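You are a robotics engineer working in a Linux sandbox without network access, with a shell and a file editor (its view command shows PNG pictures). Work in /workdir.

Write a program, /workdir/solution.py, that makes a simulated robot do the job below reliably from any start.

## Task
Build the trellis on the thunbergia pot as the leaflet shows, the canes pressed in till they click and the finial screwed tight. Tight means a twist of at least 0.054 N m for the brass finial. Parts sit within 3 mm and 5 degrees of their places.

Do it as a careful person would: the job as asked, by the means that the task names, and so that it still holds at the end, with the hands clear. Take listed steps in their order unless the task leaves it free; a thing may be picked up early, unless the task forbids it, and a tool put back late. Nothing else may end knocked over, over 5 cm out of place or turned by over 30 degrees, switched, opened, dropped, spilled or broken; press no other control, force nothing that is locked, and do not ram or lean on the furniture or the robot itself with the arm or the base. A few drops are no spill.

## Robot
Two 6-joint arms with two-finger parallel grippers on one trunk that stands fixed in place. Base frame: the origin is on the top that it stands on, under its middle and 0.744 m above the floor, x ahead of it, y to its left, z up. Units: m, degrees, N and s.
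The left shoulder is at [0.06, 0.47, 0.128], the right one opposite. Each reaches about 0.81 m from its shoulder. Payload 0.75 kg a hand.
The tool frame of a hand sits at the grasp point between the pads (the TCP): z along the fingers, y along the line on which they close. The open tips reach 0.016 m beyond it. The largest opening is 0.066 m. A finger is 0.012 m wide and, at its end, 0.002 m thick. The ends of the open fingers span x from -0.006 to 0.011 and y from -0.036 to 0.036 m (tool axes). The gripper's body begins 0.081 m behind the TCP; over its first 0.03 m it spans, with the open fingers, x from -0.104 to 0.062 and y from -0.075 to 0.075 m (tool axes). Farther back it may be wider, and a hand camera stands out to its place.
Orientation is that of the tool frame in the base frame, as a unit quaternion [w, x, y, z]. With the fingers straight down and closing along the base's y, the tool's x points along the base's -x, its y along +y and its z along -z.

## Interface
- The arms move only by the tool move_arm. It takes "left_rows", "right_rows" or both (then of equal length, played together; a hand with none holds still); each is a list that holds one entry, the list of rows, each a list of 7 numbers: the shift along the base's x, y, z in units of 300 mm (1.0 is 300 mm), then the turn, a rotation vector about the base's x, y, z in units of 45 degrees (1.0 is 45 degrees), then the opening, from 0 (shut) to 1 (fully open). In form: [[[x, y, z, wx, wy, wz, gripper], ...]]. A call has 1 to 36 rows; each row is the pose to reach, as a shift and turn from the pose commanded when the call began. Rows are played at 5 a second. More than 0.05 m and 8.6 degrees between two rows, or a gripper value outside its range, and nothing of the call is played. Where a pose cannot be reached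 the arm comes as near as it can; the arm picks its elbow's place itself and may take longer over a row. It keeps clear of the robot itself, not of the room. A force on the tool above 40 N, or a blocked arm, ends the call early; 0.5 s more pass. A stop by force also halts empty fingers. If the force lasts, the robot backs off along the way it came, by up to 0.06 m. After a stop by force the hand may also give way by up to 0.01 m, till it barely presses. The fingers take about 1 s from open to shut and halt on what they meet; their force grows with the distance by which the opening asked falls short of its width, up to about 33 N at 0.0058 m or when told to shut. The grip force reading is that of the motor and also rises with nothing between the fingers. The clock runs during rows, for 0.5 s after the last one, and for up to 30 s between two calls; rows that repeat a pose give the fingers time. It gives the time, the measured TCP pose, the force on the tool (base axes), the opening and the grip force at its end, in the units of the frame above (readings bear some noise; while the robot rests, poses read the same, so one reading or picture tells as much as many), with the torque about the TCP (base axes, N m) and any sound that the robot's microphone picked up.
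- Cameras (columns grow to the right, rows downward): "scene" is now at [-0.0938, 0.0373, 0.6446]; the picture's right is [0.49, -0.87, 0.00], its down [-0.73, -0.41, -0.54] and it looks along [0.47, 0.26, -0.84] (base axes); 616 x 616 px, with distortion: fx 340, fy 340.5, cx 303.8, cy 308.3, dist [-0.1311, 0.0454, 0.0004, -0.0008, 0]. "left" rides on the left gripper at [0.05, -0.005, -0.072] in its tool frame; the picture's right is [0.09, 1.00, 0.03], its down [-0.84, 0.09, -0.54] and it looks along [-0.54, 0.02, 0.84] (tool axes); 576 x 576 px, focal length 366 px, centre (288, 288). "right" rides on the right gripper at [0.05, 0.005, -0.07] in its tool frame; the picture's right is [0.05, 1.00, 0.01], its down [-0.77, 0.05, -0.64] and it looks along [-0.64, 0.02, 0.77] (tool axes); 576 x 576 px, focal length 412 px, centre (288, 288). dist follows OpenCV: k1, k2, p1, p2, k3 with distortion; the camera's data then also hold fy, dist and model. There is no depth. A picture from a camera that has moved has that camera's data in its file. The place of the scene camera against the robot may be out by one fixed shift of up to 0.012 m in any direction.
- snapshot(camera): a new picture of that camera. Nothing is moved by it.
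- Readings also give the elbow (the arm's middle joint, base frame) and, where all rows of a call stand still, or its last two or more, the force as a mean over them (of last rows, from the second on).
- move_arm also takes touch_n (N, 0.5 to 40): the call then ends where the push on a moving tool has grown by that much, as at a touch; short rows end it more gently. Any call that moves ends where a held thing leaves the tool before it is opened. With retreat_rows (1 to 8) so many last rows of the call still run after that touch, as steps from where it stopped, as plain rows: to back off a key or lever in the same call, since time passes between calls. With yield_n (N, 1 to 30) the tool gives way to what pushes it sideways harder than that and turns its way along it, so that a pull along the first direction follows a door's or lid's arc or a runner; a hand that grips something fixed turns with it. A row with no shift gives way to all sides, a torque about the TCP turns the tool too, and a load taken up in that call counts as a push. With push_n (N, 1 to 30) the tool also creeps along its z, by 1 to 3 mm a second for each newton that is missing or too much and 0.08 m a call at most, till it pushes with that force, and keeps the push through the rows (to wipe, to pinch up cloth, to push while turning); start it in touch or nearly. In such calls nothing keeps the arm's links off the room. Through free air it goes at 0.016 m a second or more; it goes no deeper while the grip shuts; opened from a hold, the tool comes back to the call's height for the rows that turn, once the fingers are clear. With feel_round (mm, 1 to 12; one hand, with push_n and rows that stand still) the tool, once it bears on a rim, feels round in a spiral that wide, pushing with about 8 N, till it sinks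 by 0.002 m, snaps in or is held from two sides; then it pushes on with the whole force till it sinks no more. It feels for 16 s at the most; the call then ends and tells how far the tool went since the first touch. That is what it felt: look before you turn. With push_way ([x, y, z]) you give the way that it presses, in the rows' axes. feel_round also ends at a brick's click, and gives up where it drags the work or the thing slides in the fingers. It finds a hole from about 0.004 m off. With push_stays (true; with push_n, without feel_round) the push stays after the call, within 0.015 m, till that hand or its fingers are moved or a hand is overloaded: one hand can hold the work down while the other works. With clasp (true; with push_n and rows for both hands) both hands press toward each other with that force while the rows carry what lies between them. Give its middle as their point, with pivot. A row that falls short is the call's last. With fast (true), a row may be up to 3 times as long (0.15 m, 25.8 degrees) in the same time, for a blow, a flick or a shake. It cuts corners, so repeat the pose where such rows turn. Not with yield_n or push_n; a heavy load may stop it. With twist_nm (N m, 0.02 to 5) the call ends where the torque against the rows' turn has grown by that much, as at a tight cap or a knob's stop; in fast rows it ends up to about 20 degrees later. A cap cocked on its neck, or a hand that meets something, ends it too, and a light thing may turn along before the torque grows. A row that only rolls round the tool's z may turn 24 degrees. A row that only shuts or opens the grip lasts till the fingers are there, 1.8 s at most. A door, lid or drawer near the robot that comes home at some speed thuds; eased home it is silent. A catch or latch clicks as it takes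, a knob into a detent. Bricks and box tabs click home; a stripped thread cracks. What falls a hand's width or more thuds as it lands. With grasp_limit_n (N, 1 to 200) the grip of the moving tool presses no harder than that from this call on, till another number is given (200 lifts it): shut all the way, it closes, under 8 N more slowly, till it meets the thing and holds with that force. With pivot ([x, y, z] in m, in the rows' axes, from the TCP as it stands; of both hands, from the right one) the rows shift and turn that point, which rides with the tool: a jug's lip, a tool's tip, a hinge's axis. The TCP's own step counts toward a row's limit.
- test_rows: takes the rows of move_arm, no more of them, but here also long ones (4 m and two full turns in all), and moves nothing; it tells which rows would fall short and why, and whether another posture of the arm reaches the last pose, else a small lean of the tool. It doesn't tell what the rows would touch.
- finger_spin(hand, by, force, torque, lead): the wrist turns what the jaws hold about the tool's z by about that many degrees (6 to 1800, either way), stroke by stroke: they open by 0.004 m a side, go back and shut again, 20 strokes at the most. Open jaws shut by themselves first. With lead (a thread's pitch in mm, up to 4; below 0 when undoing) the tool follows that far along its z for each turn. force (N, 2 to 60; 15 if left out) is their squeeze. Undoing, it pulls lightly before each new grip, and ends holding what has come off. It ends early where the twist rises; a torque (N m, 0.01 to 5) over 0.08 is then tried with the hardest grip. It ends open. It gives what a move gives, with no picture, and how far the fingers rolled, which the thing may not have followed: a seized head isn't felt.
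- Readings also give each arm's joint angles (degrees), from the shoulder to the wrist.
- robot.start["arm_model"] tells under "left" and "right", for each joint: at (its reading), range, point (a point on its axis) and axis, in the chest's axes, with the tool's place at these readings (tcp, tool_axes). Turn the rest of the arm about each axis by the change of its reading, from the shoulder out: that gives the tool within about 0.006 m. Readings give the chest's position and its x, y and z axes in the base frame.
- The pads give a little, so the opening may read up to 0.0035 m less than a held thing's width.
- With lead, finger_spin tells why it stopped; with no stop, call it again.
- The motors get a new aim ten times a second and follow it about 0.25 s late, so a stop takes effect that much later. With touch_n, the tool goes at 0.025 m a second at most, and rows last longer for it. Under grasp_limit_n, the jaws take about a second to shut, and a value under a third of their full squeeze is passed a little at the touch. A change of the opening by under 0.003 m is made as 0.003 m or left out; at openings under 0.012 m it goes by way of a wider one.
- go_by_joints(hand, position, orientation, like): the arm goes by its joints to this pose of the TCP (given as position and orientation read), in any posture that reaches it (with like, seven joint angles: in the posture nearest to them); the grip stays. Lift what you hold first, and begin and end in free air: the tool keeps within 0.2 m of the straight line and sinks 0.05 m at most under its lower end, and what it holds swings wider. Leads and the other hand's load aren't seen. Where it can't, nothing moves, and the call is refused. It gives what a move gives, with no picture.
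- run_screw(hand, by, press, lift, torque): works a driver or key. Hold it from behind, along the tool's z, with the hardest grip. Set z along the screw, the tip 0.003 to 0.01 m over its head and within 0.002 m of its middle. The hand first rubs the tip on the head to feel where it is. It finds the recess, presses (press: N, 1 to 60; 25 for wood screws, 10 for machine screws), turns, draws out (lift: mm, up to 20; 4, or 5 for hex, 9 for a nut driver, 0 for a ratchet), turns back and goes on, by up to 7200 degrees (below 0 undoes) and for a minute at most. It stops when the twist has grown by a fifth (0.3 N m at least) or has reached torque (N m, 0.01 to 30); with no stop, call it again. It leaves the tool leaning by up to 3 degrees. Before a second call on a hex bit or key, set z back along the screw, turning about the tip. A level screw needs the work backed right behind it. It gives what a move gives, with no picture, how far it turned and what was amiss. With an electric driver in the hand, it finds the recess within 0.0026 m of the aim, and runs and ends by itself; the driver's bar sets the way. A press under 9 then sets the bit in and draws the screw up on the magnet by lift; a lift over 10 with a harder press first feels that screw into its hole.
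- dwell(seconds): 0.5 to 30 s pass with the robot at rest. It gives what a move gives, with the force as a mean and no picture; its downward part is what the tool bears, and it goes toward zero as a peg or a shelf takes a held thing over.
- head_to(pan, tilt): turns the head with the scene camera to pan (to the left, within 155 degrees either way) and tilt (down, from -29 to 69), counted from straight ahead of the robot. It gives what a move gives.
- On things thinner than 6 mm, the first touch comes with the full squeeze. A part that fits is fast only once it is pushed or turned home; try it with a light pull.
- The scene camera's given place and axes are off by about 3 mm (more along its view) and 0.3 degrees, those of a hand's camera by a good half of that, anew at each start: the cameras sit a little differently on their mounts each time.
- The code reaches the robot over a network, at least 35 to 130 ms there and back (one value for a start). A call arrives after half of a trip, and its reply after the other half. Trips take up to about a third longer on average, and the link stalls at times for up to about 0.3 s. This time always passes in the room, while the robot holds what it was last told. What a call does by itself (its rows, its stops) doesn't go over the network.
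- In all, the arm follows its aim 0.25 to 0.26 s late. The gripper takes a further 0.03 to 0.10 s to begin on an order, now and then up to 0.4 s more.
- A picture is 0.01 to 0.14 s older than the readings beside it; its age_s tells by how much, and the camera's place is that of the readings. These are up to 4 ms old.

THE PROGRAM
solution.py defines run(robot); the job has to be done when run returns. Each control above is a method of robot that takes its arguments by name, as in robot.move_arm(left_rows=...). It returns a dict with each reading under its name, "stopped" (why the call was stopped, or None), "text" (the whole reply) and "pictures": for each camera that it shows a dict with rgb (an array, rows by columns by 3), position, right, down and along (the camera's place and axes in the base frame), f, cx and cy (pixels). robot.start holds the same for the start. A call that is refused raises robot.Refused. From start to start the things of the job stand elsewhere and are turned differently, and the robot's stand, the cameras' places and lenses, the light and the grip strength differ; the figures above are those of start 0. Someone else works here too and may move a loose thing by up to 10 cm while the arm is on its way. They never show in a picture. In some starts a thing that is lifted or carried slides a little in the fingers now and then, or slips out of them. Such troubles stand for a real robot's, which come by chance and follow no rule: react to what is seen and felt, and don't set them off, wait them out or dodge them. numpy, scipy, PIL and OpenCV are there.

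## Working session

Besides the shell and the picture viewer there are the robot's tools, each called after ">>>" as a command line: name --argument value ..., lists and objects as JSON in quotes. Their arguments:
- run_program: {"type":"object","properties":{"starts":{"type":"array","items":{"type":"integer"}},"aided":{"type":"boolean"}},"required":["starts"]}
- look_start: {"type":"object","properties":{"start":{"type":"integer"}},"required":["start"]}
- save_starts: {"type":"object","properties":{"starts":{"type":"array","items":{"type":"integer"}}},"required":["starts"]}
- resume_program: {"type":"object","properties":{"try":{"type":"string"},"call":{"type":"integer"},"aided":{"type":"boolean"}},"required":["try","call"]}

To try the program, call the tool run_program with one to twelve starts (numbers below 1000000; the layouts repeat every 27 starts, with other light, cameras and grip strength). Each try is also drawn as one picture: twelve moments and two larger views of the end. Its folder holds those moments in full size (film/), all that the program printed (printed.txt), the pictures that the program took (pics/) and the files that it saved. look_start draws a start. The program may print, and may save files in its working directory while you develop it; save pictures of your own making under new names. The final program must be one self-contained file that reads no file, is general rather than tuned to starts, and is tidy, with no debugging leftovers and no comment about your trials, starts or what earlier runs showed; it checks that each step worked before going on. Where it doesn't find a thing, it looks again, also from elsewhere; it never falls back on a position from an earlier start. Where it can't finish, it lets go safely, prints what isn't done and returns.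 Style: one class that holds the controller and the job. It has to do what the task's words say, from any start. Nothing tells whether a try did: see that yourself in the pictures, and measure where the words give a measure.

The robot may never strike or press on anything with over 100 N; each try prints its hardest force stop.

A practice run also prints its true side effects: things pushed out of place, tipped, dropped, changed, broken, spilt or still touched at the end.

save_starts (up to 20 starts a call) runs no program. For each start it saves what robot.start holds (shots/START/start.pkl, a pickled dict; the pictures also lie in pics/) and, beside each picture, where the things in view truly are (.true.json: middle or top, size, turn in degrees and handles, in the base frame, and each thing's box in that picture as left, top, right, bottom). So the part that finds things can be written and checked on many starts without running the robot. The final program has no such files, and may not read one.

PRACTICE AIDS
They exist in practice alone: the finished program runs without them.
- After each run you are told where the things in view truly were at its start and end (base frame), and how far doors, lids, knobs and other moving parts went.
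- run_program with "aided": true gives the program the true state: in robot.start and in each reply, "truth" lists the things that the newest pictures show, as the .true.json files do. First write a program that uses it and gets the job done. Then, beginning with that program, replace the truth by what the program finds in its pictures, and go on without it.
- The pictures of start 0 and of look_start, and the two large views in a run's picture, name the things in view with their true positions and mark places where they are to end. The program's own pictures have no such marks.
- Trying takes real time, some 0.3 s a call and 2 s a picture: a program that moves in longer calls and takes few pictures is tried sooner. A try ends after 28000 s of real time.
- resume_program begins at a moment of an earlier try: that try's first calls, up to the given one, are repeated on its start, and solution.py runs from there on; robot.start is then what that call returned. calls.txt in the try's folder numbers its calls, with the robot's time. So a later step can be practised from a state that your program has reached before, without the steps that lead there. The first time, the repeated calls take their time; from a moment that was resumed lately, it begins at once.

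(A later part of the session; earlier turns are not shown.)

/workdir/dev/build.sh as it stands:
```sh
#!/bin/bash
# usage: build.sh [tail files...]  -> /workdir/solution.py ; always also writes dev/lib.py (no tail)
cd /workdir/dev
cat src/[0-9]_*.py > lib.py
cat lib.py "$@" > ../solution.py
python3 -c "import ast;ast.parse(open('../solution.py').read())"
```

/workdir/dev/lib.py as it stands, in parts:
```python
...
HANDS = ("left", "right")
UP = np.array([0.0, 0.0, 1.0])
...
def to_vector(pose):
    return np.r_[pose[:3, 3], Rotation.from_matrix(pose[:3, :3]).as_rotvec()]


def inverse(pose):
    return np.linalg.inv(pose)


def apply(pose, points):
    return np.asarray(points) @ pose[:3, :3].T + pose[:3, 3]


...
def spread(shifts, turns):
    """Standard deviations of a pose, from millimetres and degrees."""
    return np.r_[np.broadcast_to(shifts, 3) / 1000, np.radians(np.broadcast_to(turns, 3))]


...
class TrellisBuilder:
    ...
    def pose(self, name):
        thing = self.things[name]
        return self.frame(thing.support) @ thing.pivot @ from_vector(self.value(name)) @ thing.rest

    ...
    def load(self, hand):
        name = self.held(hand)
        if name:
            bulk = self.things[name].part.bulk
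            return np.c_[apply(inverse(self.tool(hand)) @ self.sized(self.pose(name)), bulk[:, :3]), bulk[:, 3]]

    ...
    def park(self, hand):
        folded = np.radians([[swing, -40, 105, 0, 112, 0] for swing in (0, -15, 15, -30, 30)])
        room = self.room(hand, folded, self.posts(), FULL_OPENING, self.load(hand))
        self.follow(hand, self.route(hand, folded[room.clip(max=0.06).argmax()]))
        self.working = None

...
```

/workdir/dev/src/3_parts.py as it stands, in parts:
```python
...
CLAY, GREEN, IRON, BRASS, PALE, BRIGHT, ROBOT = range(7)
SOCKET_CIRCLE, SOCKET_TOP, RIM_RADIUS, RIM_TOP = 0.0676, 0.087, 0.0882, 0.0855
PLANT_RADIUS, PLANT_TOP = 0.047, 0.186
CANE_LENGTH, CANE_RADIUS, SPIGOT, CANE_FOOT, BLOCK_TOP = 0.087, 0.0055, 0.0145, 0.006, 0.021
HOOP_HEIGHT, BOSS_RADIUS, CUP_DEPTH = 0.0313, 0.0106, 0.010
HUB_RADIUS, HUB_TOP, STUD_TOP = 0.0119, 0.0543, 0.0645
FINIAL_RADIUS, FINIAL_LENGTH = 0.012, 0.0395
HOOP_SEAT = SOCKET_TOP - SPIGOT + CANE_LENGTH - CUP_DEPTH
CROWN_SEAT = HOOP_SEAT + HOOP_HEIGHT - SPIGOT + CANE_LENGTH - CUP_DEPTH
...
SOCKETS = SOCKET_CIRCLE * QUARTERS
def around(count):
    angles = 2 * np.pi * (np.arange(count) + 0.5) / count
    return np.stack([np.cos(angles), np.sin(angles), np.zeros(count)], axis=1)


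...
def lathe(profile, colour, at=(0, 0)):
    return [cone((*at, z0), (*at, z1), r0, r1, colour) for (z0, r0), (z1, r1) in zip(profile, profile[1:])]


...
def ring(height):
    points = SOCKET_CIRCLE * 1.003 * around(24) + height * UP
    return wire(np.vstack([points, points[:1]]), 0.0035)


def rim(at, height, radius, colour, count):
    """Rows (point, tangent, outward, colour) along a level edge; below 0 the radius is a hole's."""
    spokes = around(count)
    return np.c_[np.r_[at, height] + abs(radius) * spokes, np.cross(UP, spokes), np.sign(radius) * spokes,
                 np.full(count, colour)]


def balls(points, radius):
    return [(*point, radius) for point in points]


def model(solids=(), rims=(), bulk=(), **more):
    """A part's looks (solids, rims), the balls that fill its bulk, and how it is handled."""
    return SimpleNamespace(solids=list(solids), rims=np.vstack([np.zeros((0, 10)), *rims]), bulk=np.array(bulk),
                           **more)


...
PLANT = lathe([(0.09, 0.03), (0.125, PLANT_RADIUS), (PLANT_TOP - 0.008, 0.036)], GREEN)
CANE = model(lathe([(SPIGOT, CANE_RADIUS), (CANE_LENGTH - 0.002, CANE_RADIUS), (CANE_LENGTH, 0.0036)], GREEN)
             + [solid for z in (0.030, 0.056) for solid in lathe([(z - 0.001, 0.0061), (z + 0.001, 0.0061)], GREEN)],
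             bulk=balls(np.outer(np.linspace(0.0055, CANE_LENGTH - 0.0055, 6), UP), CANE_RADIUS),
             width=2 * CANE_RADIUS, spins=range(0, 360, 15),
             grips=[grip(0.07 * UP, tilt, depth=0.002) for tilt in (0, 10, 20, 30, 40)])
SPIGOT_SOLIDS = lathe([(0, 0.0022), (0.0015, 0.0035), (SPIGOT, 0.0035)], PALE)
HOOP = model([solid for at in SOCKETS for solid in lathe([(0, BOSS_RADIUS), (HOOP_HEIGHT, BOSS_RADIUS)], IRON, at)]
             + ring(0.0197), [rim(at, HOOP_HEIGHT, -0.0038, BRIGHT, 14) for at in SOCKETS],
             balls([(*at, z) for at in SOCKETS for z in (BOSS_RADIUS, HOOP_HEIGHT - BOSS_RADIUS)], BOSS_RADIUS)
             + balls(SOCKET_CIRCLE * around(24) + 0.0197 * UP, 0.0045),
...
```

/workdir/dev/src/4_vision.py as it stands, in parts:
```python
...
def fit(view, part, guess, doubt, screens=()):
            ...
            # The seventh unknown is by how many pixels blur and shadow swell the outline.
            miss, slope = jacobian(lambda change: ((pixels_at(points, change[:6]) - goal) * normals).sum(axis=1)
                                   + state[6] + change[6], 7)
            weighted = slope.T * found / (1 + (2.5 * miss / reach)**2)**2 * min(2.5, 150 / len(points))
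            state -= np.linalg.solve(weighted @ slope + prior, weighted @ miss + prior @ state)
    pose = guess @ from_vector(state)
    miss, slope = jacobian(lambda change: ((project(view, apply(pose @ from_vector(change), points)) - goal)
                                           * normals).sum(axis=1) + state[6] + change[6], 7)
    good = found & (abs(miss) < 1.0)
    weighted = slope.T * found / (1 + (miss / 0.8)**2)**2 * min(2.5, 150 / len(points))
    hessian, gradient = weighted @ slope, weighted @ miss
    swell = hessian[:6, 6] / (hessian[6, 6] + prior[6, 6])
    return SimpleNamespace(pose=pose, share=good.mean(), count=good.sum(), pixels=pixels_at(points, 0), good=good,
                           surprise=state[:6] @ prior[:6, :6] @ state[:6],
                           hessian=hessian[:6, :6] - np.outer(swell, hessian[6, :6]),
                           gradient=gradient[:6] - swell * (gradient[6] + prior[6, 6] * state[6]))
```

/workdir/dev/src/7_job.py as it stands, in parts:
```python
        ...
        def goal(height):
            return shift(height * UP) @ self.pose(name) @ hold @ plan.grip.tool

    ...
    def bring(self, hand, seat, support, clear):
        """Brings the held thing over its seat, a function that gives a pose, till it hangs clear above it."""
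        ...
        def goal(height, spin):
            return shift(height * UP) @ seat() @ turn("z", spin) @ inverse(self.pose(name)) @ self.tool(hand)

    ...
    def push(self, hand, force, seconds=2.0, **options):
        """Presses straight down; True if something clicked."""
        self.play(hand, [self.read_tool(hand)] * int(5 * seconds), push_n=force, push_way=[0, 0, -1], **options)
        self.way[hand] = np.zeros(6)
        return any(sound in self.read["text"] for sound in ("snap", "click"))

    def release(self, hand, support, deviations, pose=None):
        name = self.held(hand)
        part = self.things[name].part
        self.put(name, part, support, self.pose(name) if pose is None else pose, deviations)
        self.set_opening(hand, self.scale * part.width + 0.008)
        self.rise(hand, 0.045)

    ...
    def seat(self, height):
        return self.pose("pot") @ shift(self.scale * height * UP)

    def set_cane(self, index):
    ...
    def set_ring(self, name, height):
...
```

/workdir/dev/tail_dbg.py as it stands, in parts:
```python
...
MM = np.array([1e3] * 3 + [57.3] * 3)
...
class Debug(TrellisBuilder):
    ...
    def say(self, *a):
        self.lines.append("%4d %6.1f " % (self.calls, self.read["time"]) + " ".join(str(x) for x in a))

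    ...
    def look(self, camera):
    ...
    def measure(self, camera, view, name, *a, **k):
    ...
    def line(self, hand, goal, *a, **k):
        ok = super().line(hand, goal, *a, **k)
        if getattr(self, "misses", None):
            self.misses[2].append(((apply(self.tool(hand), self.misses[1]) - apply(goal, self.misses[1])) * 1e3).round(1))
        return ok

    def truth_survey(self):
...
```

```bash
cd /workdir/dev && cat src/7_job.py; cat tail_dbg.py resume.py vm.py replay.py exp4.py exp5.py
```

```text
    def holds(self, part, grips):
        """Tool poses in a part's frame, for each grip and each spin about the part's axis."""
        return np.array([[turn("z", spin) @ shift(self.scale * way.hold) @ way.tool for spin in part.spins]
                         for way in grips])

    def grip_costs(self, name, poses, grips, placing):
        """For each hand, pose, grip and spin, the cost of holding a thing there."""
        part = self.things[name].part
        tools = np.reshape(poses, (-1, 1, 1, 4, 4)) @ self.holds(part, grips)
        posts, opening = self.posts([name]), self.scale * part.width + (0.008 if placing else 0.018)
        return np.array([self.rate(hand, tools.reshape(-1, 4, 4), posts, opening, 0.04).reshape(tools.shape[:3])
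                         for hand in HANDS])

    def plan(self, name, grips, placing):
        """The cheapest hand, grip and spin for taking a thing, given the cost of placing it by hand and grip."""
        costs = self.grip_costs(name, self.pose(name), grips, False)[:, 0] + placing[:, :, None]
        costs += np.array([way.cost for way in grips])[:, None]
        costs += np.array([0.3 * (hand != self.working) + 0.5 * (hand not in self.calibrated)
                           for hand in HANDS])[:, None, None]
        hand, way, spin = np.unravel_index(costs.argmin(), costs.shape)
        return SimpleNamespace(cost=costs.min(), hand=HANDS[hand], grip=grips[way],
                               spin=self.things[name].part.spins[spin])

    # Handling

    def calibrate(self, hand):
        """Looks at the pot with the wrist rolled three ways, which tells the errors of this arm and its camera."""
        rolls = []
        for distance in (0.27, 0.22, 0.2):
            tools = self.viewpoints(hand, apply(self.pose("pot"), SOCKET_TOP * self.scale * UP), distance)
            roll = self.joints_for(hand, tools)[:, 5]
            fresh = np.min([abs(roll - other) for other in rolls + [99]], axis=0).clip(max=1.1)
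            self.travel(hand, tools[fresh.argmax()])
            if not self.measure(hand, self.look(hand), "pot"):
                return False
            rolls.append(self.joints(hand)[5])
        self.calibrated.add(hand)
        return True

    def take(self, name, plan):
        """Picks a thing up; False if it isn't where it was seen or doesn't stay in the fingers."""
        hand, part = plan.hand, self.things[name].part
        if hand not in self.calibrated and not self.calibrate(hand):
            return False
        hold = turn("z", plan.spin) @ shift(self.scale * plan.grip.hold)

        def goal(height):
            return shift(height * UP) @ self.pose(name) @ hold @ plan.grip.tool

        self.opening[hand] = self.scale * part.width + 0.018
        self.travel(hand, goal(0.05))
        self.loosen(name, spread([2, 2, 0], [0, 0, 2]))
        if not self.measure(hand, self.look(hand), name):
            return False
        if not (self.settle(hand, goal(0.04), within=0.002) and self.line(hand, goal(0))):
            return False
        self.measure(hand, self.look(hand), name)
        if not self.settle(hand, goal(0), within=0.0012):
            return False
        self.set_opening(hand, 0.0)
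        held = inverse(self.tool(hand)) @ self.pose(name) @ hold
        # The pads have centred the part and laid its axis flat between them.
        held[:3, :3] = Rotation.align_vectors(held[:3, 2] * [1, 0, 1], held[:3, 2])[0].as_matrix() @ held[:3, :3]
        held[1, 3] = 0
        self.put(name, part, hand, self.tool(hand) @ held @ inverse(hold), spread([1, 0.2, 1], [0.6, 2, 1]))
        self.rise(hand, 0.045)
        return self.measure(hand, self.look(hand), name)

    def bring(self, hand, seat, support, clear):
        """Brings the held thing over its seat, a function that gives a pose, till it hangs clear above it."""
        name = self.held(hand)

        def goal(height, spin):
            return shift(height * UP) @ seat() @ turn("z", spin) @ inverse(self.pose(name)) @ self.tool(hand)

        spins = self.things[name].part.spins
        tools = np.array([goal(0, spin) for spin in spins])
        costs = self.rate(hand, tools, self.posts(), self.read[hand + "_opening"] + 0.008, 0.04)
        spin = spins[(costs + 0.1 * abs(self.joints_for(hand, tools) - self.joints(hand)).max(axis=1)).argmin()]
        self.travel(hand, goal(clear + 0.025, spin))
        for height in (0.012, 0.0):
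            view = self.look(hand)
            self.measure(hand, view, name)
            for other in support:
                self.measure(hand, view, other)
            foot = (inverse(self.tool(hand)) @ self.pose(name))[:3, 3]
            self.settle(hand, goal(clear + height, spin), foot, 0.0015 if height else 0.0007)
        return lambda height: goal(height, spin)

    def push(self, hand, force, seconds=2.0, **options):
        """Presses straight down; True if something clicked."""
        self.play(hand, [self.read_tool(hand)] * int(5 * seconds), push_n=force, push_way=[0, 0, -1], **options)
        self.way[hand] = np.zeros(6)
        return any(sound in self.read["text"] for sound in ("snap", "click"))

    def release(self, hand, support, deviations, pose=None):
        name = self.held(hand)
        part = self.things[name].part
        self.put(name, part, support, self.pose(name) if pose is None else pose, deviations)
        self.set_opening(hand, self.scale * part.width + 0.008)
        self.rise(hand, 0.045)

    def press(self, hand, spot, force):
        """Presses on a spot, given as a function, with the shut fingertips; True if something clicked."""
        tilts = np.repeat([0, 10, 20, 30, 40], 24)
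        tips = np.array([turn("z", 15 * index) @ from_above(tilt) @ shift(-PAD_MIDDLE - 0.0035 * (tilt > 0), 0, -FINGER_REACH)
                         for index, tilt in enumerate(tilts)])
        tools = shift(spot() + 0.006 * UP) @ tips
        costs = self.rate(hand, tools, self.posts(), 0.0, 0.015) + tilts / 15
        tip = tips[(costs + 0.5 * abs(self.joints_for(hand, tools) - self.joints(hand)).max(axis=1)).argmin()]
        self.set_opening(hand, 0.0)
        self.travel(hand, shift(spot() + 0.015 * UP) @ tip)
        self.look(hand)
        self.settle(hand, shift(spot() + 0.003 * UP) @ tip)
        self.line(hand, shift(spot() - 0.002 * UP) @ tip)
        clicked = self.push(hand, force, 3.0)
        self.look(hand)
        self.rise(hand, 0.02)
        return clicked

    # The job

    def cane_seat(self, index):
        """Where a cane ends: the first four in the pot, the others in the hoop."""
        support, top = ("pot", SOCKET_TOP) if index < 4 else ("hoop", HOOP_HEIGHT)
        if support in self.things and (support == "pot" or self.things[support].support == "pot"):
            frame = self.pose(support)
        else:
            frame = self.seat(HOOP_SEAT)
        return frame @ shift(self.scale * np.r_[SOCKETS[index % 4], top - SPIGOT])

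    def seat(self, height):
        return self.pose("pot") @ shift(self.scale * height * UP)

    def set_cane(self, index):
        loose = [name for name, thing in self.things.items() if thing.part is CANE and thing.support == "table"]
        placing = self.grip_costs(loose[0], [self.cane_seat(later) for later in range(index, 8)], CANE.grips, True).min(axis=3)
        plans = [self.plan(name, CANE.grips, placing[:, 0]) for name in loose]
        name, plan = min(zip(loose, plans), key=lambda pair: pair[1].cost)
        hand, support = plan.hand, "pot" if index < 4 else "hoop"
        if not self.take(name, plan):
            return False
        goal = self.bring(hand, lambda: self.cane_seat(index), ["pot", "hoop"][:1 + index // 4], self.scale * SPIGOT + 0.003)
        self.line(hand, goal(0.004), step=0.004)
        clicked = self.push(hand, 10)
        self.release(hand, support, spread([0.3, 0.3, 2], [1, 1, 0.1]), self.cane_seat(index) @ turn("z", heading(self.pose(name)[:3, 0]) - heading(self.pose(support)[:3, 0])))
        view = self.look(hand)
        self.measure(hand, view, support)
        self.measure(hand, view, name)
        if not clicked:
            clicked = self.press(hand, lambda: apply(self.pose(name), self.scale * CANE_LENGTH * UP), 28)
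        self.loosen("pot", spread([0.7, 0.7, 0], [0, 0, 0.5]))
        return clicked

    def set_ring(self, name, height):
        part = self.things[name].part
        plan = self.plan(name, part.grips, self.grip_costs(name, self.seat(height), part.grips, True).min(axis=3)[:, 0])
        hand = plan.hand
        if not self.take(name, plan):
            return False
        goal = self.bring(hand, lambda: self.seat(height), ["pot"], self.scale * CUP_DEPTH + 0.006)
        return hand, goal


def run(robot):
    TrellisBuilder(robot).build()


# ================= development hooks (never in the final file)
import pickle as _pk, time as _tm, traceback as _tb
np.set_printoptions(linewidth=200, suppress=True, precision=2)
MM = np.array([1e3] * 3 + [57.3] * 3)
NAMES = {"pot": "thunbergia pot", "hoop": "trellis hoop", "crown": "trellis crown", "finial": "brass finial", "cane": "trellis cane"}


class Debug(TrellisBuilder):
    def __init__(self, robot):
        self.log, self.n, self.lines, self.truth = [], 0, [], robot.start.get("truth")
        self.calls = 0
        if "RESUME" in globals():
            import base64, zlib
            blob, self.read = _pk.loads(zlib.decompress(base64.b64decode(RESUME)))
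            self.restore(blob)
            self.robot, self.n = robot, 0
        else:
            super().__init__(robot)

    def say(self, *a):
        self.lines.append("%4d %6.1f " % (self.calls, self.read["time"]) + " ".join(str(x) for x in a))

    def call(self, control, **arguments):
        r = super().call(control, **arguments)
        self.calls += 1
        extra = [l for l in r["text"].split("\n") if not l.startswith(("left", "right", "time", "chest", "head"))]
        opts = {k: v for k, v in arguments.items() if not k.endswith("rows")}
        if r["stopped"] or extra or opts:
            h = "left" if "left_rows" in arguments or arguments.get("hand") == "left" else "right"
            self.say("  call", control, opts, "stopped:", r["stopped"], "|", " / ".join(extra)[:400], "F", r[h + "_ft_force"], "op", r[h + "_opening"])
        return r

    def look(self, camera):
        r = self.robot.snapshot(camera=camera)
        self.calls += 1
        self.truth = r.get("truth", self.truth)
        v = make_view(r["pictures"][camera])
        self.n += 1
        v.number, v.canvas = self.n, r["pictures"][camera]["rgb"].copy()
        cv2.imwrite("v%03d.jpg" % v.number, v.canvas[..., ::-1])
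        self.log.append((self.n, camera, {k: x for k, x in r["pictures"][camera].items() if k != "rgb"},
                         {k: x for k, x in self.read.items() if k not in ("pictures", "text")}, r.get("truth"), self.dump(), r.get("taken")))
        return v

    def dump(self):
        return _pk.dumps({k: v for k, v in self.__dict__.items() if k not in ("robot", "log", "lines", "read", "things", "last", "truth")} |
                         {"things": {n: dict(vars(t), part=[k for k, m in globals().items() if m is t.part][0]) for n, t in self.things.items()}})

    def restore(self, blob):
        d = _pk.loads(blob)
        things = d.pop("things")
        self.__dict__.update(d)
        self.things = {n: SimpleNamespace(**dict(t, part=globals()[t["part"]])) for n, t in things.items()}

    def match(self, camera, view, name):
        self.last = super().match(camera, view, name)
        return self.last

    def measure(self, camera, view, name, *a, **k):
        before = self.seen_from(camera, view, name)
        ok = super().measure(camera, view, name, *a, **k)
        f = self.last
        d = to_vector(inverse(before) @ self.seen_from(camera, view, name)) * MM
        self.say("  v%03d" % getattr(view, "number", 0), camera, name, "ok" if ok else "FAIL", "share %.2f n %d surprise %.1f" % (f.share, f.count, getattr(f, "surprise", -1)), "moved", d.round(1), self.versus(name))
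        if f.count and hasattr(view, "canvas"):
            for px, gd in zip(f.pixels, f.good):
                cv2.circle(view.canvas, tuple(np.int32(px * 16)), 12, (0, 255, 255) if gd else (255, 0, 0), -1, shift=4)
            cv2.imwrite("v%03d.jpg" % view.number, view.canvas[..., ::-1], [1, 92])
        return ok

    def versus(self, name):
        ts = [t for t in self.truth or [] if t["name"] == NAMES[name.split()[0]]]
        if not ts:
            return ""
        h = {"pot": 0.093, "hoop": HOOP_HEIGHT / 2, "crown": STUD_TOP / 2, "finial": FINIAL_LENGTH / 2, "cane": CANE_LENGTH / 2}[name.split()[0]]
        c = apply(self.pose(name), h * self.scale * UP)
        t = min(ts, key=lambda t: np.linalg.norm(t["centre"] - c))
        return "| est-truth %s lean %.1f/%s" % (((c - t["centre"]) * 1e3).round(1), lean(self.pose(name)), t["tilt"])

    def settle(self, hand, goal, point=(0, 0, 0), *a, **k):
        n = self.calls
        self.misses = (goal, point, [])
        ok = super().settle(hand, goal, point, *a, **k)
        trail, self.misses = self.misses[2], None
        self.say("  settle", ok, "moves", self.calls - n, "miss", *trail, "rot", (to_vector(self.tool(hand) @ inverse(goal)) * MM)[3:].round(1))
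        return ok

    def line(self, hand, goal, *a, **k):
        ok = super().line(hand, goal, *a, **k)
        if getattr(self, "misses", None):
            self.misses[2].append(((apply(self.tool(hand), self.misses[1]) - apply(goal, self.misses[1])) * 1e3).round(1))
        return ok

    def truth_survey(self):
        k = 0
        for t in self.truth:
            foot = shift(t["centre"][0], t["centre"][1], self.table)
            for name, part in (("pot", POT), ("hoop", HOOP), ("crown", CROWN)):
                if t["name"] == NAMES[name] and name not in self.things:
                    self.put(name, part, "table", foot @ turn("z", t["yaw"] + 45), spread([5, 5, 0.2], [0.1, 0.1, 3]))
            if t["name"] == NAMES["cane"] and t["foot_top_z"][0] < 0.02:
                self.put("cane %d" % k, CANE, "table", foot @ shift(CANE_FOOT * self.scale * UP), spread([4, 4, 0.5], [1.5, 1.5, 0.1]))
                k += 1

    def finish(self):
        self.say("scale %.4f table %.1f" % (self.scale, self.table * 1e3))
        for h in HANDS:
            self.say(h, "joints", np.degrees(self.value(h + " joints")), "camera", self.value(h + " camera") * MM, "slack", np.degrees(self.slack[h]))
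        open("trace.txt", "w").write("\n".join(self.lines) + "\n")
        _pk.dump(self.log, open("log.pkl", "wb"))


def run(robot):
    b = Debug(robot)
    try:
        experiment(b) if "experiment" in globals() else b.build()
    except Exception:
        b.say(_tb.format_exc())
        print(_tb.format_exc())
    b.finish()
"""resume.py RUN K -> writes res_tail.py (state at picture K) and prints the call number"""
import sys,pickle,glob,base64,zlib
run=glob.glob(f'/workdir/runs/{int(sys.argv[1]):03d}_*')[0]; e=pickle.load(open(run+'/log.pkl','rb'))[int(sys.argv[2])-1]
open('res_tail.py','w').write('\n\nRESUME = "%s"\n'%base64.b64encode(zlib.compress(pickle.dumps((e[5],e[3])))).decode())
print(run.split('/')[-1],'call',pickle.loads(e[5])['calls'])
import sys,cv2,numpy as np,glob
# vm.py RUN cols size n1 n2 ...
run=glob.glob(f'/workdir/runs/{int(sys.argv[1]):03d}_*')[0]; cols=int(sys.argv[2]); S=int(sys.argv[3])
ims=[]
for n in sys.argv[4:]:
    crop=n.endswith('c'); n=n.rstrip('c')
    im=cv2.imread(f'{run}/v{int(n):03d}.jpg')
    if crop: im=im[0:300,138:438]
    im=cv2.resize(im,(S,S),interpolation=cv2.INTER_AREA if S<im.shape[0] else cv2.INTER_CUBIC); cv2.putText(im,n,(5,S-8),0,0.6,(0,255,255),2); ims.append(im)
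while len(ims)%cols: ims.append(np.zeros_like(ims[0]))
cv2.imwrite('/workdir/dev/m0.png',np.vstack([np.hstack(ims[i:i+cols]) for i in range(0,len(ims),cols)]))
"""offline helpers: rebuild the Debug controller at a logged snapshot"""
import pickle,glob,cv2,numpy as np,types,sys
src=open('/workdir/dev/lib.py').read()+open('/workdir/dev/tail_dbg.py').read()
exec(compile(src,'sol','exec'),globals())
def rundir(n): return glob.glob(f'/workdir/runs/{n:03d}_*')[0]
_L={}
def logof(n):
    if n not in _L: _L[n]=pickle.load(open(rundir(n)+'/log.pkl','rb'))
    return _L[n]
def at(n,k):
    """controller state just before picture k was used, its view, camera name"""
    e=logof(n)[k-1]; s=Debug.__new__(Debug); s.restore(e[5]); s.read=e[3]; s.lines=[]; s.log=[]; s.truth=e[4]
    f=sorted(x for x in glob.glob(rundir(n)+'/pics/*.png')+glob.glob(rundir(n)+'/pics/*.jpg') if not x.split('/')[-1].startswith('000_'))[k-1]
    pic=dict(e[2],rgb=cv2.imread(f)[...,::-1].copy()); v=make_view(pic); v.raw=pic['rgb']; v.pic=pic
    return s,v,e[1]
def overlay(v,f,zoom=1,box=None):
    im=v.raw; x0,y0,x1,y1=box or (0,0,im.shape[1],im.shape[0])
    im=cv2.resize(im[y0:y1,x0:x1],None,fx=zoom,fy=zoom,interpolation=cv2.INTER_CUBIC)
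    for ff in f if isinstance(f,list) else [f]:
      if ff.count:
        for px,gd in zip(ff.pixels,ff.good): cv2.circle(im,tuple(np.int32(((px-[x0,y0]+.5)*zoom-.5)*16)),20,(0,255,255) if gd else (255,0,0),-1,shift=4)
    return im
def mont(ims,cols,out='/workdir/dev/m0.png',S=None):
    ims=[cv2.resize(i,(S,S),interpolation=cv2.INTER_AREA) if S else i for i in ims]
    while len(ims)%cols: ims.append(np.zeros_like(ims[0]))
    cv2.imwrite(out,np.vstack([np.hstack(ims[i:i+cols]) for i in range(0,len(ims),cols)])[...,::-1])


def experiment(s):
    s.truth_survey()
    for h in HANDS: s.park(h)
    v = s.look("scene")
    for n in ("pot", "hoop", "crown"): s.measure("scene", v, n)
    for k in range(4):
        t = _tm.process_time()
        s.say("CANE", k, s.set_cane(k), "cpu %.1f" % (_tm.process_time() - t))
    hand, goal = s.set_ring("hoop", HOOP_SEAT)
    v = s.look("scene"); s.measure("scene", v, "pot"); s.measure("scene", v, "hoop")
    s.look(hand)


def experiment(s):
    hand = "left"
    tr = lambda n: [(t["centre"], t["yaw"], t["tilt"]) for t in s.truth if t["name"] == NAMES[n]]
    rel = lambda n, h: (to_vector(inverse(s.seat(h)) @ s.pose(n)) * MM).round(1)
    s.say(rel("hoop", HOOP_SEAT))
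    for _ in range(4):
        s.rise(hand, -0.004, step=0.004); s.say(rel("hoop", HOOP_SEAT), s.read["left_ft_force"])
    s.look("scene"); s.say(tr("hoop"))
    s.say(s.push(hand, 6), rel("hoop", HOOP_SEAT)); s.look("scene"); s.say(tr("hoop"))
    s.say(s.push(hand, 12), rel("hoop", HOOP_SEAT)); s.look("scene"); s.say(tr("hoop"))
    s.release(hand, "pot", spread([1, 1, 3], [1.5, 1.5, 1]))
    v = s.look(hand); s.measure(hand, v, "pot"); s.measure(hand, v, "hoop"); s.say(rel("hoop", HOOP_SEAT))
    for k in (0, 2, 1, 3):
        s.say("boss", k, s.press(hand, lambda: apply(s.sized(s.pose("hoop")), np.r_[SOCKETS[k], HOOP_HEIGHT] + 0.007 * np.r_[QUARTERS[k], 0]), 25))
        s.look("scene"); s.say(tr("hoop"))
    s.park(hand)
    v = s.look("scene"); s.measure("scene", v, "pot"); s.loosen("hoop", spread([1, 1, 3], [1.5, 1.5, 1])); s.measure("scene", v, "hoop"); s.say(rel("hoop", HOOP_SEAT))
```

View /workdir/start0/pics/000_scene.png

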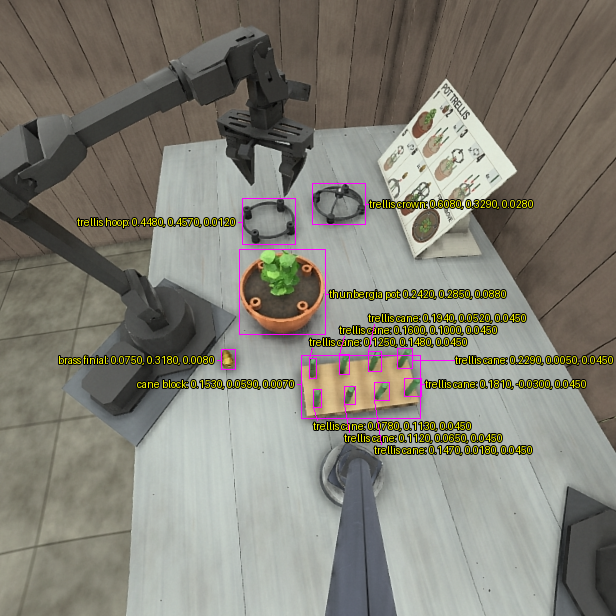

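```bash
cd /workdir/dev && rm -f cases.pkl; ls /workdir/runs; ls /workdir/runs/012*; cat /workdir/runs/012*/trace.txt | cut -c1-220; cat layouts.py; python3 -c "
import json;print(json.dumps(json.load(open('/workdir/shots/0/pics/000_scene.true.json')))[:2500])"
```

```text
002_start1
004_start12
005_start23
006_start5
007_start0
008_start0
009_start0
010_start0
011_start0
012_start0
calls.txt
film
film.png
log.pkl
pics
printed.txt
solution.py
trace.txt
v001.jpg
v002.jpg
v003.jpg
v004.jpg
v005.jpg
v006.jpg
v007.jpg
v008.jpg
v009.jpg
v010.jpg
v011.jpg
v012.jpg
v013.jpg
v014.jpg
v015.jpg
v016.jpg
v017.jpg
 157  274.2 [-0.1  0.7 15.9  0.1  0.3 -0.1]
 158  276.3 [ 0.2  1.2 12.   0.2  0.1 -0.2] [1.5, -1.4, 1.3]
 159  277.8 [ 0.9  1.2  7.9  0.4  0.1 -0.2] [0.4, -1.1, 2.0]
 160  279.0 [ 0.5  0.5  4.   0.2  0.1 -0.1] [0.1, 0.1, 2.7]
 161  280.2 [ 0.4  0.5 -0.4  0.1  0.3 -0.1] [-0.1, 2.3, 1.5]
 162  280.2 [([0.242, 0.283, 0.16], -155.0, 2)]
 163  283.1   call move_arm {'push_n': 6, 'push_way': [0, 0, -1]} stopped: None |  F [-0.5, 1.9, 7.6] op 0.0213
 163  283.1 False [ 0.4  0.6 -2.4  0.2  0.3 -0.2]
 164  283.1 [([0.242, 0.284, 0.158], -155.0, 1)]
 165  286.0   call move_arm {'push_n': 12, 'push_way': [0, 0, -1]} stopped: None |  F [-1.9, 4.0, 12.2] op 0.0213
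 165  286.0 False [ 0.7  0.9 -2.7  0.2  0.2 -0.1]
 166  286.0 [([0.242, 0.283, 0.158], -154.0, 1)]
 169  290.3   v004 left pot ok share 0.90 n 63 surprise 1.0 moved [ 0.1 -0.1 -0.4 -0.  -0.1  0.1] | est-truth [ 3.1 -0.8 -1.2] lean 0.1/0
 169  290.3   v004 left hoop ok share 0.62 n 179 surprise 0.8 moved [-0.2 -0.6 -1.  -0.6 -0.8 -0.1] | est-truth [ 3.6 -1.3 -2.9] lean 0.8/0
 169  290.3 [ 0.5  0.4 -3.6 -0.3 -0.6 -0.2]
 173  295.2   settle True moves 1 miss [-0.1  0.6 -0.4] rot [-0.1 -0.1 -0. ]
 175  300.3   call move_arm {'push_n': 25, 'push_way': [0, 0, -1]} stopped: None |  F [-2.3, -2.7, 25.3] op 0.0
 177  302.1 boss 0 False
 178  302.1 [([0.241, 0.285, 0.157], -154.0, 0)]
 185  313.2   settle True moves 4 miss [0.8 0.8 0.8] [-0.8 -0.1 -0.2] [ 0.7 -0.6 -0.6] [0.1 0.2 0.2] rot [-0.1 -0.  -0.5]
 187  318.2   call move_arm {'push_n': 25, 'push_way': [0, 0, -1]} stopped: None |  F [-1.6, 2.0, 28.3] op 0.0
 189  320.1 boss 2 False
 190  320.1 [([0.241, 0.285, 0.157], -154.0, 0)]
 195  327.7   settle True moves 2 miss [-0.1  0.8 -0.6] [-0.3  0.3 -0.5] rot [0.1 0.  0.1]
 197  332.7   call move_arm {'push_n': 25, 'push_way': [0, 0, -1]} stopped: None |  F [7.1, -4.3, 27.4] op 0.0
 199  334.6 boss 1 False
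 200  334.6 [([0.242, 0.284, 0.157], -154.0, 0)]
 204  341.1   settle True moves 1 miss [ 0.2 -0.4 -0.1] rot [-0.  -0.2 -0.3]
 206  346.2   call move_arm {'push_n': 25, 'push_way': [0, 0, -1]} stopped: None |  F [-2.7, 2.2, 28.1] op 0.0
 208  348.0 boss 3 False
 209  348.0 [([0.241, 0.284, 0.157], -154.0, 0)]
 211  351.1   v017 scene pot ok share 0.92 n 175 surprise 0.2 moved [ 0.2 -0.1  0.2 -0.   0.  -0.1] | est-truth [ 3.1 -0.9 -1.2] lean 0.1/0
 211  351.1   v017 scene hoop ok share 0.85 n 246 surprise 0.7 moved [-0.3 -0.7  0.3  0.4  0.5  0.2] | est-truth [ 2.9 -0.9 -2.7] lean 0.1/0
 211  351.1 [ 0.2 -0.3 -3.4  0.1 -0.  -0.1]
 211  351.1 scale 0.9819 table -4.5
 211  351.1 left joints [-0.41 -0.21 -0.09  1.59 -1.42  0.37  0.66  1.67 -1.24] camera [-0.44  0.15  0.6  -0.16  0.04  0.03] slack [0.05 0.76 0.61 0.07 0.25 0.15]
 211  351.1 right joints [0. 0. 0. 0. 0. 0. 0. 0. 0.] camera [0. 0. 0. 0. 0. 0.] slack [0.15 0.9  0.45 0.1  0.2  0.15]
import json,pickle,numpy as np,cv2,sys
ims=[]
for s in range(27):
    d=pickle.load(open(f'shots/{s}/start.pkl','rb'))
    T=json.load(open(f'shots/{s}/pics/000_scene.true.json'))['things']
    out=f'{s:2d} '
    nc=0
    for t in T:
        if t['name']=='trellis cane': nc+=1; cs=t['size']; cz=t['foot_top_z']; continue
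        out+=f"| {t['name'].split()[-1][:5]} {t['centre'][0]:.2f},{t['centre'][1]:.2f} y{t['yaw']:.0f} "
        if 'fin' in t['name']: out+=f"t{t['tilt']} "
    print(out,nc,d['head pan, tilt'])
    print('     ',[ (t['name'].split()[-1][:3],t['size'],t['foot_top_z']) for t in T if t['name']!='trellis cane'],cs,cz)
    im=d['pictures']['scene']['rgb'].copy()
    cv2.putText(im,str(s),(10,40),0,1.2,(255,255,0),2)
    ims.append(im)
for k in range(3):
    m=np.vstack([np.hstack(ims[k*9+i*3:k*9+i*3+3]) for i in range(3)])
    cv2.imwrite(f'dev/m{k}.png',m[...,::-1])
{"time_s": 0.0, "things": [{"name": "thunbergia pot", "centre": [0.242, 0.285, 0.088], "size": [0.175, 0.175, 0.183], "yaw": -156.0, "tilt": 0, "foot_top_z": [-0.004, 0.18], "box": [239, 249, 325, 334]}, {"name": "trellis hoop", "centre": [0.448, 0.457, 0.012], "size": [0.143, 0.143, 0.031], "yaw": -132.0, "tilt": 0, "foot_top_z": [-0.004, 0.027], "box": [242, 198, 295, 244]}, {"name": "trellis crown", "centre": [0.608, 0.329, 0.028], "size": [0.143, 0.143, 0.064], "yaw": 143.0, "tilt": 0, "foot_top_z": [-0.004, 0.06], "box": [312, 183, 365, 224]}, {"name": "trellis cane", "centre": [0.125, 0.148, 0.045], "size": [0.012, 0.012, 0.086], "yaw": 84.0, "tilt": 0, "foot_top_z": [0.002, 0.088], "box": [309, 358, 316, 378]}, {"name": "trellis cane", "centre": [0.16, 0.1, 0.045], "size": [0.012, 0.012, 0.086], "yaw": -147.0, "tilt": 0, "foot_top_z": [0.002, 0.088], "box": [339, 354, 349, 374]}, {"name": "trellis cane", "centre": [0.194, 0.052, 0.045], "size": [0.012, 0.012, 0.086], "yaw": 93.0, "tilt": 0, "foot_top_z": [0.002, 0.088], "box": [368, 351, 381, 371]}, {"name": "trellis cane", "centre": [0.229, 0.005, 0.045], "size": [0.012, 0.012, 0.086], "yaw": 106.0, "tilt": 0, "foot_top_z": [0.002, 0.088], "box": [397,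 348, 412, 368]}, {"name": "trellis cane", "centre": [0.078, 0.113, 0.045], "size": [0.012, 0.012, 0.086], "yaw": -50.0, "tilt": 0, "foot_top_z": [0.002, 0.088], "box": [313, 389, 321, 407]}, {"name": "trellis cane", "centre": [0.112, 0.065, 0.045], "size": [0.012, 0.012, 0.086], "yaw": -164.0, "tilt": 0, "foot_top_z": [0.002, 0.088], "box": [344, 386, 355, 404]}, {"name": "trellis cane", "centre": [0.147, 0.018, 0.045], "size": [0.012, 0.012, 0.086], "yaw": 132.0, "tilt": 0, "foot_top_z": [0.002, 0.088], "box": [374, 382, 389, 400]}, {"name": "trellis cane", "centre": [0.181, -0.03, 0.045], "size": [0.012, 0.012, 0.086], "yaw": 164.0, "tilt": 0, "foot_top_z": [0.002, 0.088], "box": [404, 378, 421, 396]}, {"name": "brass finial", "centre": [0.075, 0.318, 0.008], "size": [0.024, 0.024, 0.039], "yaw": 59.0, "tilt": 90, "foot_top_z": [-0.004, 0.02], "box": [221, 349, 235, 369]}, {"name": "cane block", "centre": [0.153, 0.059, 0.007], "size": [0.098, 0.216, 0.021], "yaw": -144.0, "tilt": 0, "foot_top_z": [-0.004, 0.017], "box": [301, 355, 420, 418]}]}
```

```bash
cd /workdir/dev && python3 - <<'E'
import re
p='src/3_parts.py'; s=open(p).read()
s=s.replace("CANE_LENGTH, CANE_RADIUS, SPIGOT, CANE_FOOT, BLOCK_TOP = 0.087, 0.0055, 0.0145, 0.006, 0.021","CANE_LENGTH, CANE_RADIUS, SPIGOT, CANE_FOOT, BLOCK_TOP = 0.087, 0.0059, 0.0145, 0.006, 0.021")
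s=s.replace("0.0313, 0.0106, 0.010\n","0.0313, 0.0106, 0.012\n")
s=s.replace("HUB_RADIUS, HUB_TOP, STUD_TOP = 0.0119,","HUB_RADIUS, HUB_TOP, STUD_TOP = 0.0117,")
s=s.replace("""    angles = 2 * np.pi * (np.arange(count) + 0.5) / count
""","""    angles = 2 * np.pi * np.arange(count) / count
""")
s=s.replace("points = SOCKET_CIRCLE * 1.003 * around(24) + height * UP","points = SOCKET_CIRCLE * 1.002 * around(32) + height * UP")
s=s.replace("""CANE = model(lathe([(SPIGOT, CANE_RADIUS), (CANE_LENGTH - 0.002, CANE_RADIUS), (CANE_LENGTH, 0.0036)], GREEN)
             + [solid for z in (0.030, 0.056) for solid in lathe([(z - 0.001, 0.0061), (z + 0.001, 0.0061)], GREEN)],
             bulk=balls(np.outer(np.linspace(0.0055, CANE_LENGTH - 0.0055, 6), UP), CANE_RADIUS),
             width=2 * CANE_RADIUS,""","""CANE = model(lathe([(0.0151, CANE_RADIUS), (CANE_LENGTH - 0.0038, CANE_RADIUS), (CANE_LENGTH, 0.003)], GREEN)
             + [solid for z in (0.033, 0.058) for solid in lathe([(z - 0.0012, 0.0065), (z + 0.0012, 0.0065)], GREEN)],
             bulk=balls(np.outer(np.linspace(CANE_RADIUS, CANE_LENGTH - CANE_RADIUS, 6), UP), CANE_RADIUS),
             width=0.011,""")
s=s.replace("SPIGOT_SOLIDS = lathe([(0, 0.0022), (0.0015, 0.0035), (SPIGOT, 0.0035)], PALE)","SPIGOT_SOLIDS = lathe([(0, 0.0025), (0.0008, 0.0041), (0.0151, 0.0041)], PALE)")
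s=s.replace("""HOOP = model([solid for at in SOCKETS for solid in lathe([(0, BOSS_RADIUS), (HOOP_HEIGHT, BOSS_RADIUS)], IRON, at)]
             + ring(0.0197), [rim(at, HOOP_HEIGHT, -0.0038, BRIGHT, 14) for at in SOCKETS],""","""HOOP = model([solid for at in SOCKETS for solid in lathe([(0, BOSS_RADIUS), (HOOP_HEIGHT, BOSS_RADIUS)], IRON, at)
              + lathe([(0.0116, 0.0113), (0.0136, 0.0113)], IRON, at)]
             + ring(0.0197), [rim(at, HOOP_HEIGHT - 0.0012, -0.0038, BRIGHT, 14) for at in SOCKETS],""")
open(p,'w').write(s)
p='src/4_vision.py'; s=open(p).read()
s=s.replace("good = found & (abs(miss) < 1.0)","good = found & (abs(miss) < np.maximum(1.0, 0.0004 * view.focal[0] / apply(pose, points)[:, 2]))")
open(p,'w').write(s)
p='src/7_job.py'; s=open(p).read()
s=s.replace("""        goal = self.bring(hand, lambda: self.seat(height), ["pot"], self.scale * CUP_DEPTH + 0.006)
        return hand, goal
""","""        goal = self.bring(hand, lambda: self.seat(height), ["pot"], self.scale * CUP_DEPTH + 0.004)
        self.line(hand, goal(0.001), step=0.004)
        clicked = self.push(hand, 12)
        self.say("ring pushed", clicked, (to_vector(inverse(self.seat(height)) @ self.pose(name)) * MM).round(1))
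        self.release(hand, "pot", spread([1, 1, 3], [1.5, 1.5, 1]))
        view = self.look(hand)
        self.measure(hand, view, "pot")
        self.measure(hand, view, name)
        self.say("ring left", (to_vector(inverse(self.seat(height)) @ self.pose(name)) * MM).round(1))
        return True
""")
open(p,'w').write(s)
E
cat > exp6.py <<'E'


def experiment(s):
    s.truth_survey()
    for h in HANDS: s.park(h)
    v = s.look("scene")
    for n in ("pot", "hoop", "crown"): s.measure("scene", v, n)
    for k in range(8):
        t = _tm.process_time()
        if k == 4: s.say("HOOP", s.set_ring("hoop", HOOP_SEAT))
        s.say("CANE", k, s.set_cane(k), "cpu %.1f" % (_tm.process_time() - t))
    s.say("CROWN", s.set_ring("crown", CROWN_SEAT))
    s.park(s.working)
    v = s.look("scene"); s.measure("scene", v, "pot"); s.measure("scene", v, "hoop"); s.measure("scene", v, "crown")
E
./build.sh tail_dbg.py exp6.py
```

```text
(no output)
```

>>> run_program --starts '[0]' --aided true

```text
start 0: the program ran to its end; ended at 517 s after 305 calls; force stops 0; side effects: none; picture: runs/013_start0/film.png
truly, at the start (base frame, m): thunbergia pot middle [0.242, 0.285, 0.088], turned -156.0 degrees; trellis hoop middle [0.448, 0.457, 0.012], turned -132.0 degrees; trellis crown middle [0.608, 0.329, 0.028], turned 143.0 degrees; trellis cane middle [0.125, 0.148, 0.045], turned 84.0 degrees; trellis cane middle [0.16, 0.1, 0.045], turned -147.0 degrees; trellis cane middle [0.194, 0.052, 0.045], turned 93.0 degrees; trellis cane middle [0.229, 0.005, 0.045], turned 106.0 degrees; trellis cane middle [0.078, 0.113, 0.045], turned -50.0 degrees; trellis cane middle [0.112, 0.065, 0.045], turned -164.0 degrees; trellis cane middle [0.147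, 0.018, 0.045], turned 132.0 degrees; trellis cane middle [0.181, -0.03, 0.045], turned 164.0 degrees; brass finial middle [0.075, 0.318, 0.008], turned 59.0 degrees; cane block middle [0.153, 0.059, 0.007], turned -144.0 degrees
truly, at the end (base frame, m): thunbergia pot middle [0.242, 0.285, 0.088], turned -156.0 degrees; trellis hoop middle [0.242, 0.285, 0.157], turned -156.0 degrees; trellis crown middle [0.242, 0.285, 0.263], turned 114.0 degrees; trellis cane middle [0.18, 0.309, 0.2], turned 93.0 degrees; trellis cane middle [0.304, 0.261, 0.2], turned -149.0 degrees; trellis cane middle [0.266, 0.347, 0.11], turned 163.0 degrees; trellis cane middle [0.219, 0.223, 0.11], turned -7.0 degrees; trellis cane middle [0.265, 0.347, 0.2], turned -9.0 degrees; trellis cane middle [0.218, 0.223, 0.2], turned -126.0 degrees; trellis cane middle [0.18, 0.308, 0.11], turned -70.0 degrees; trellis cane middle [0.304, 0.261, 0.11], turned -169.0 degrees; brass finial middle [0.075, 0.318, 0.008], turned 59.0 degrees
```

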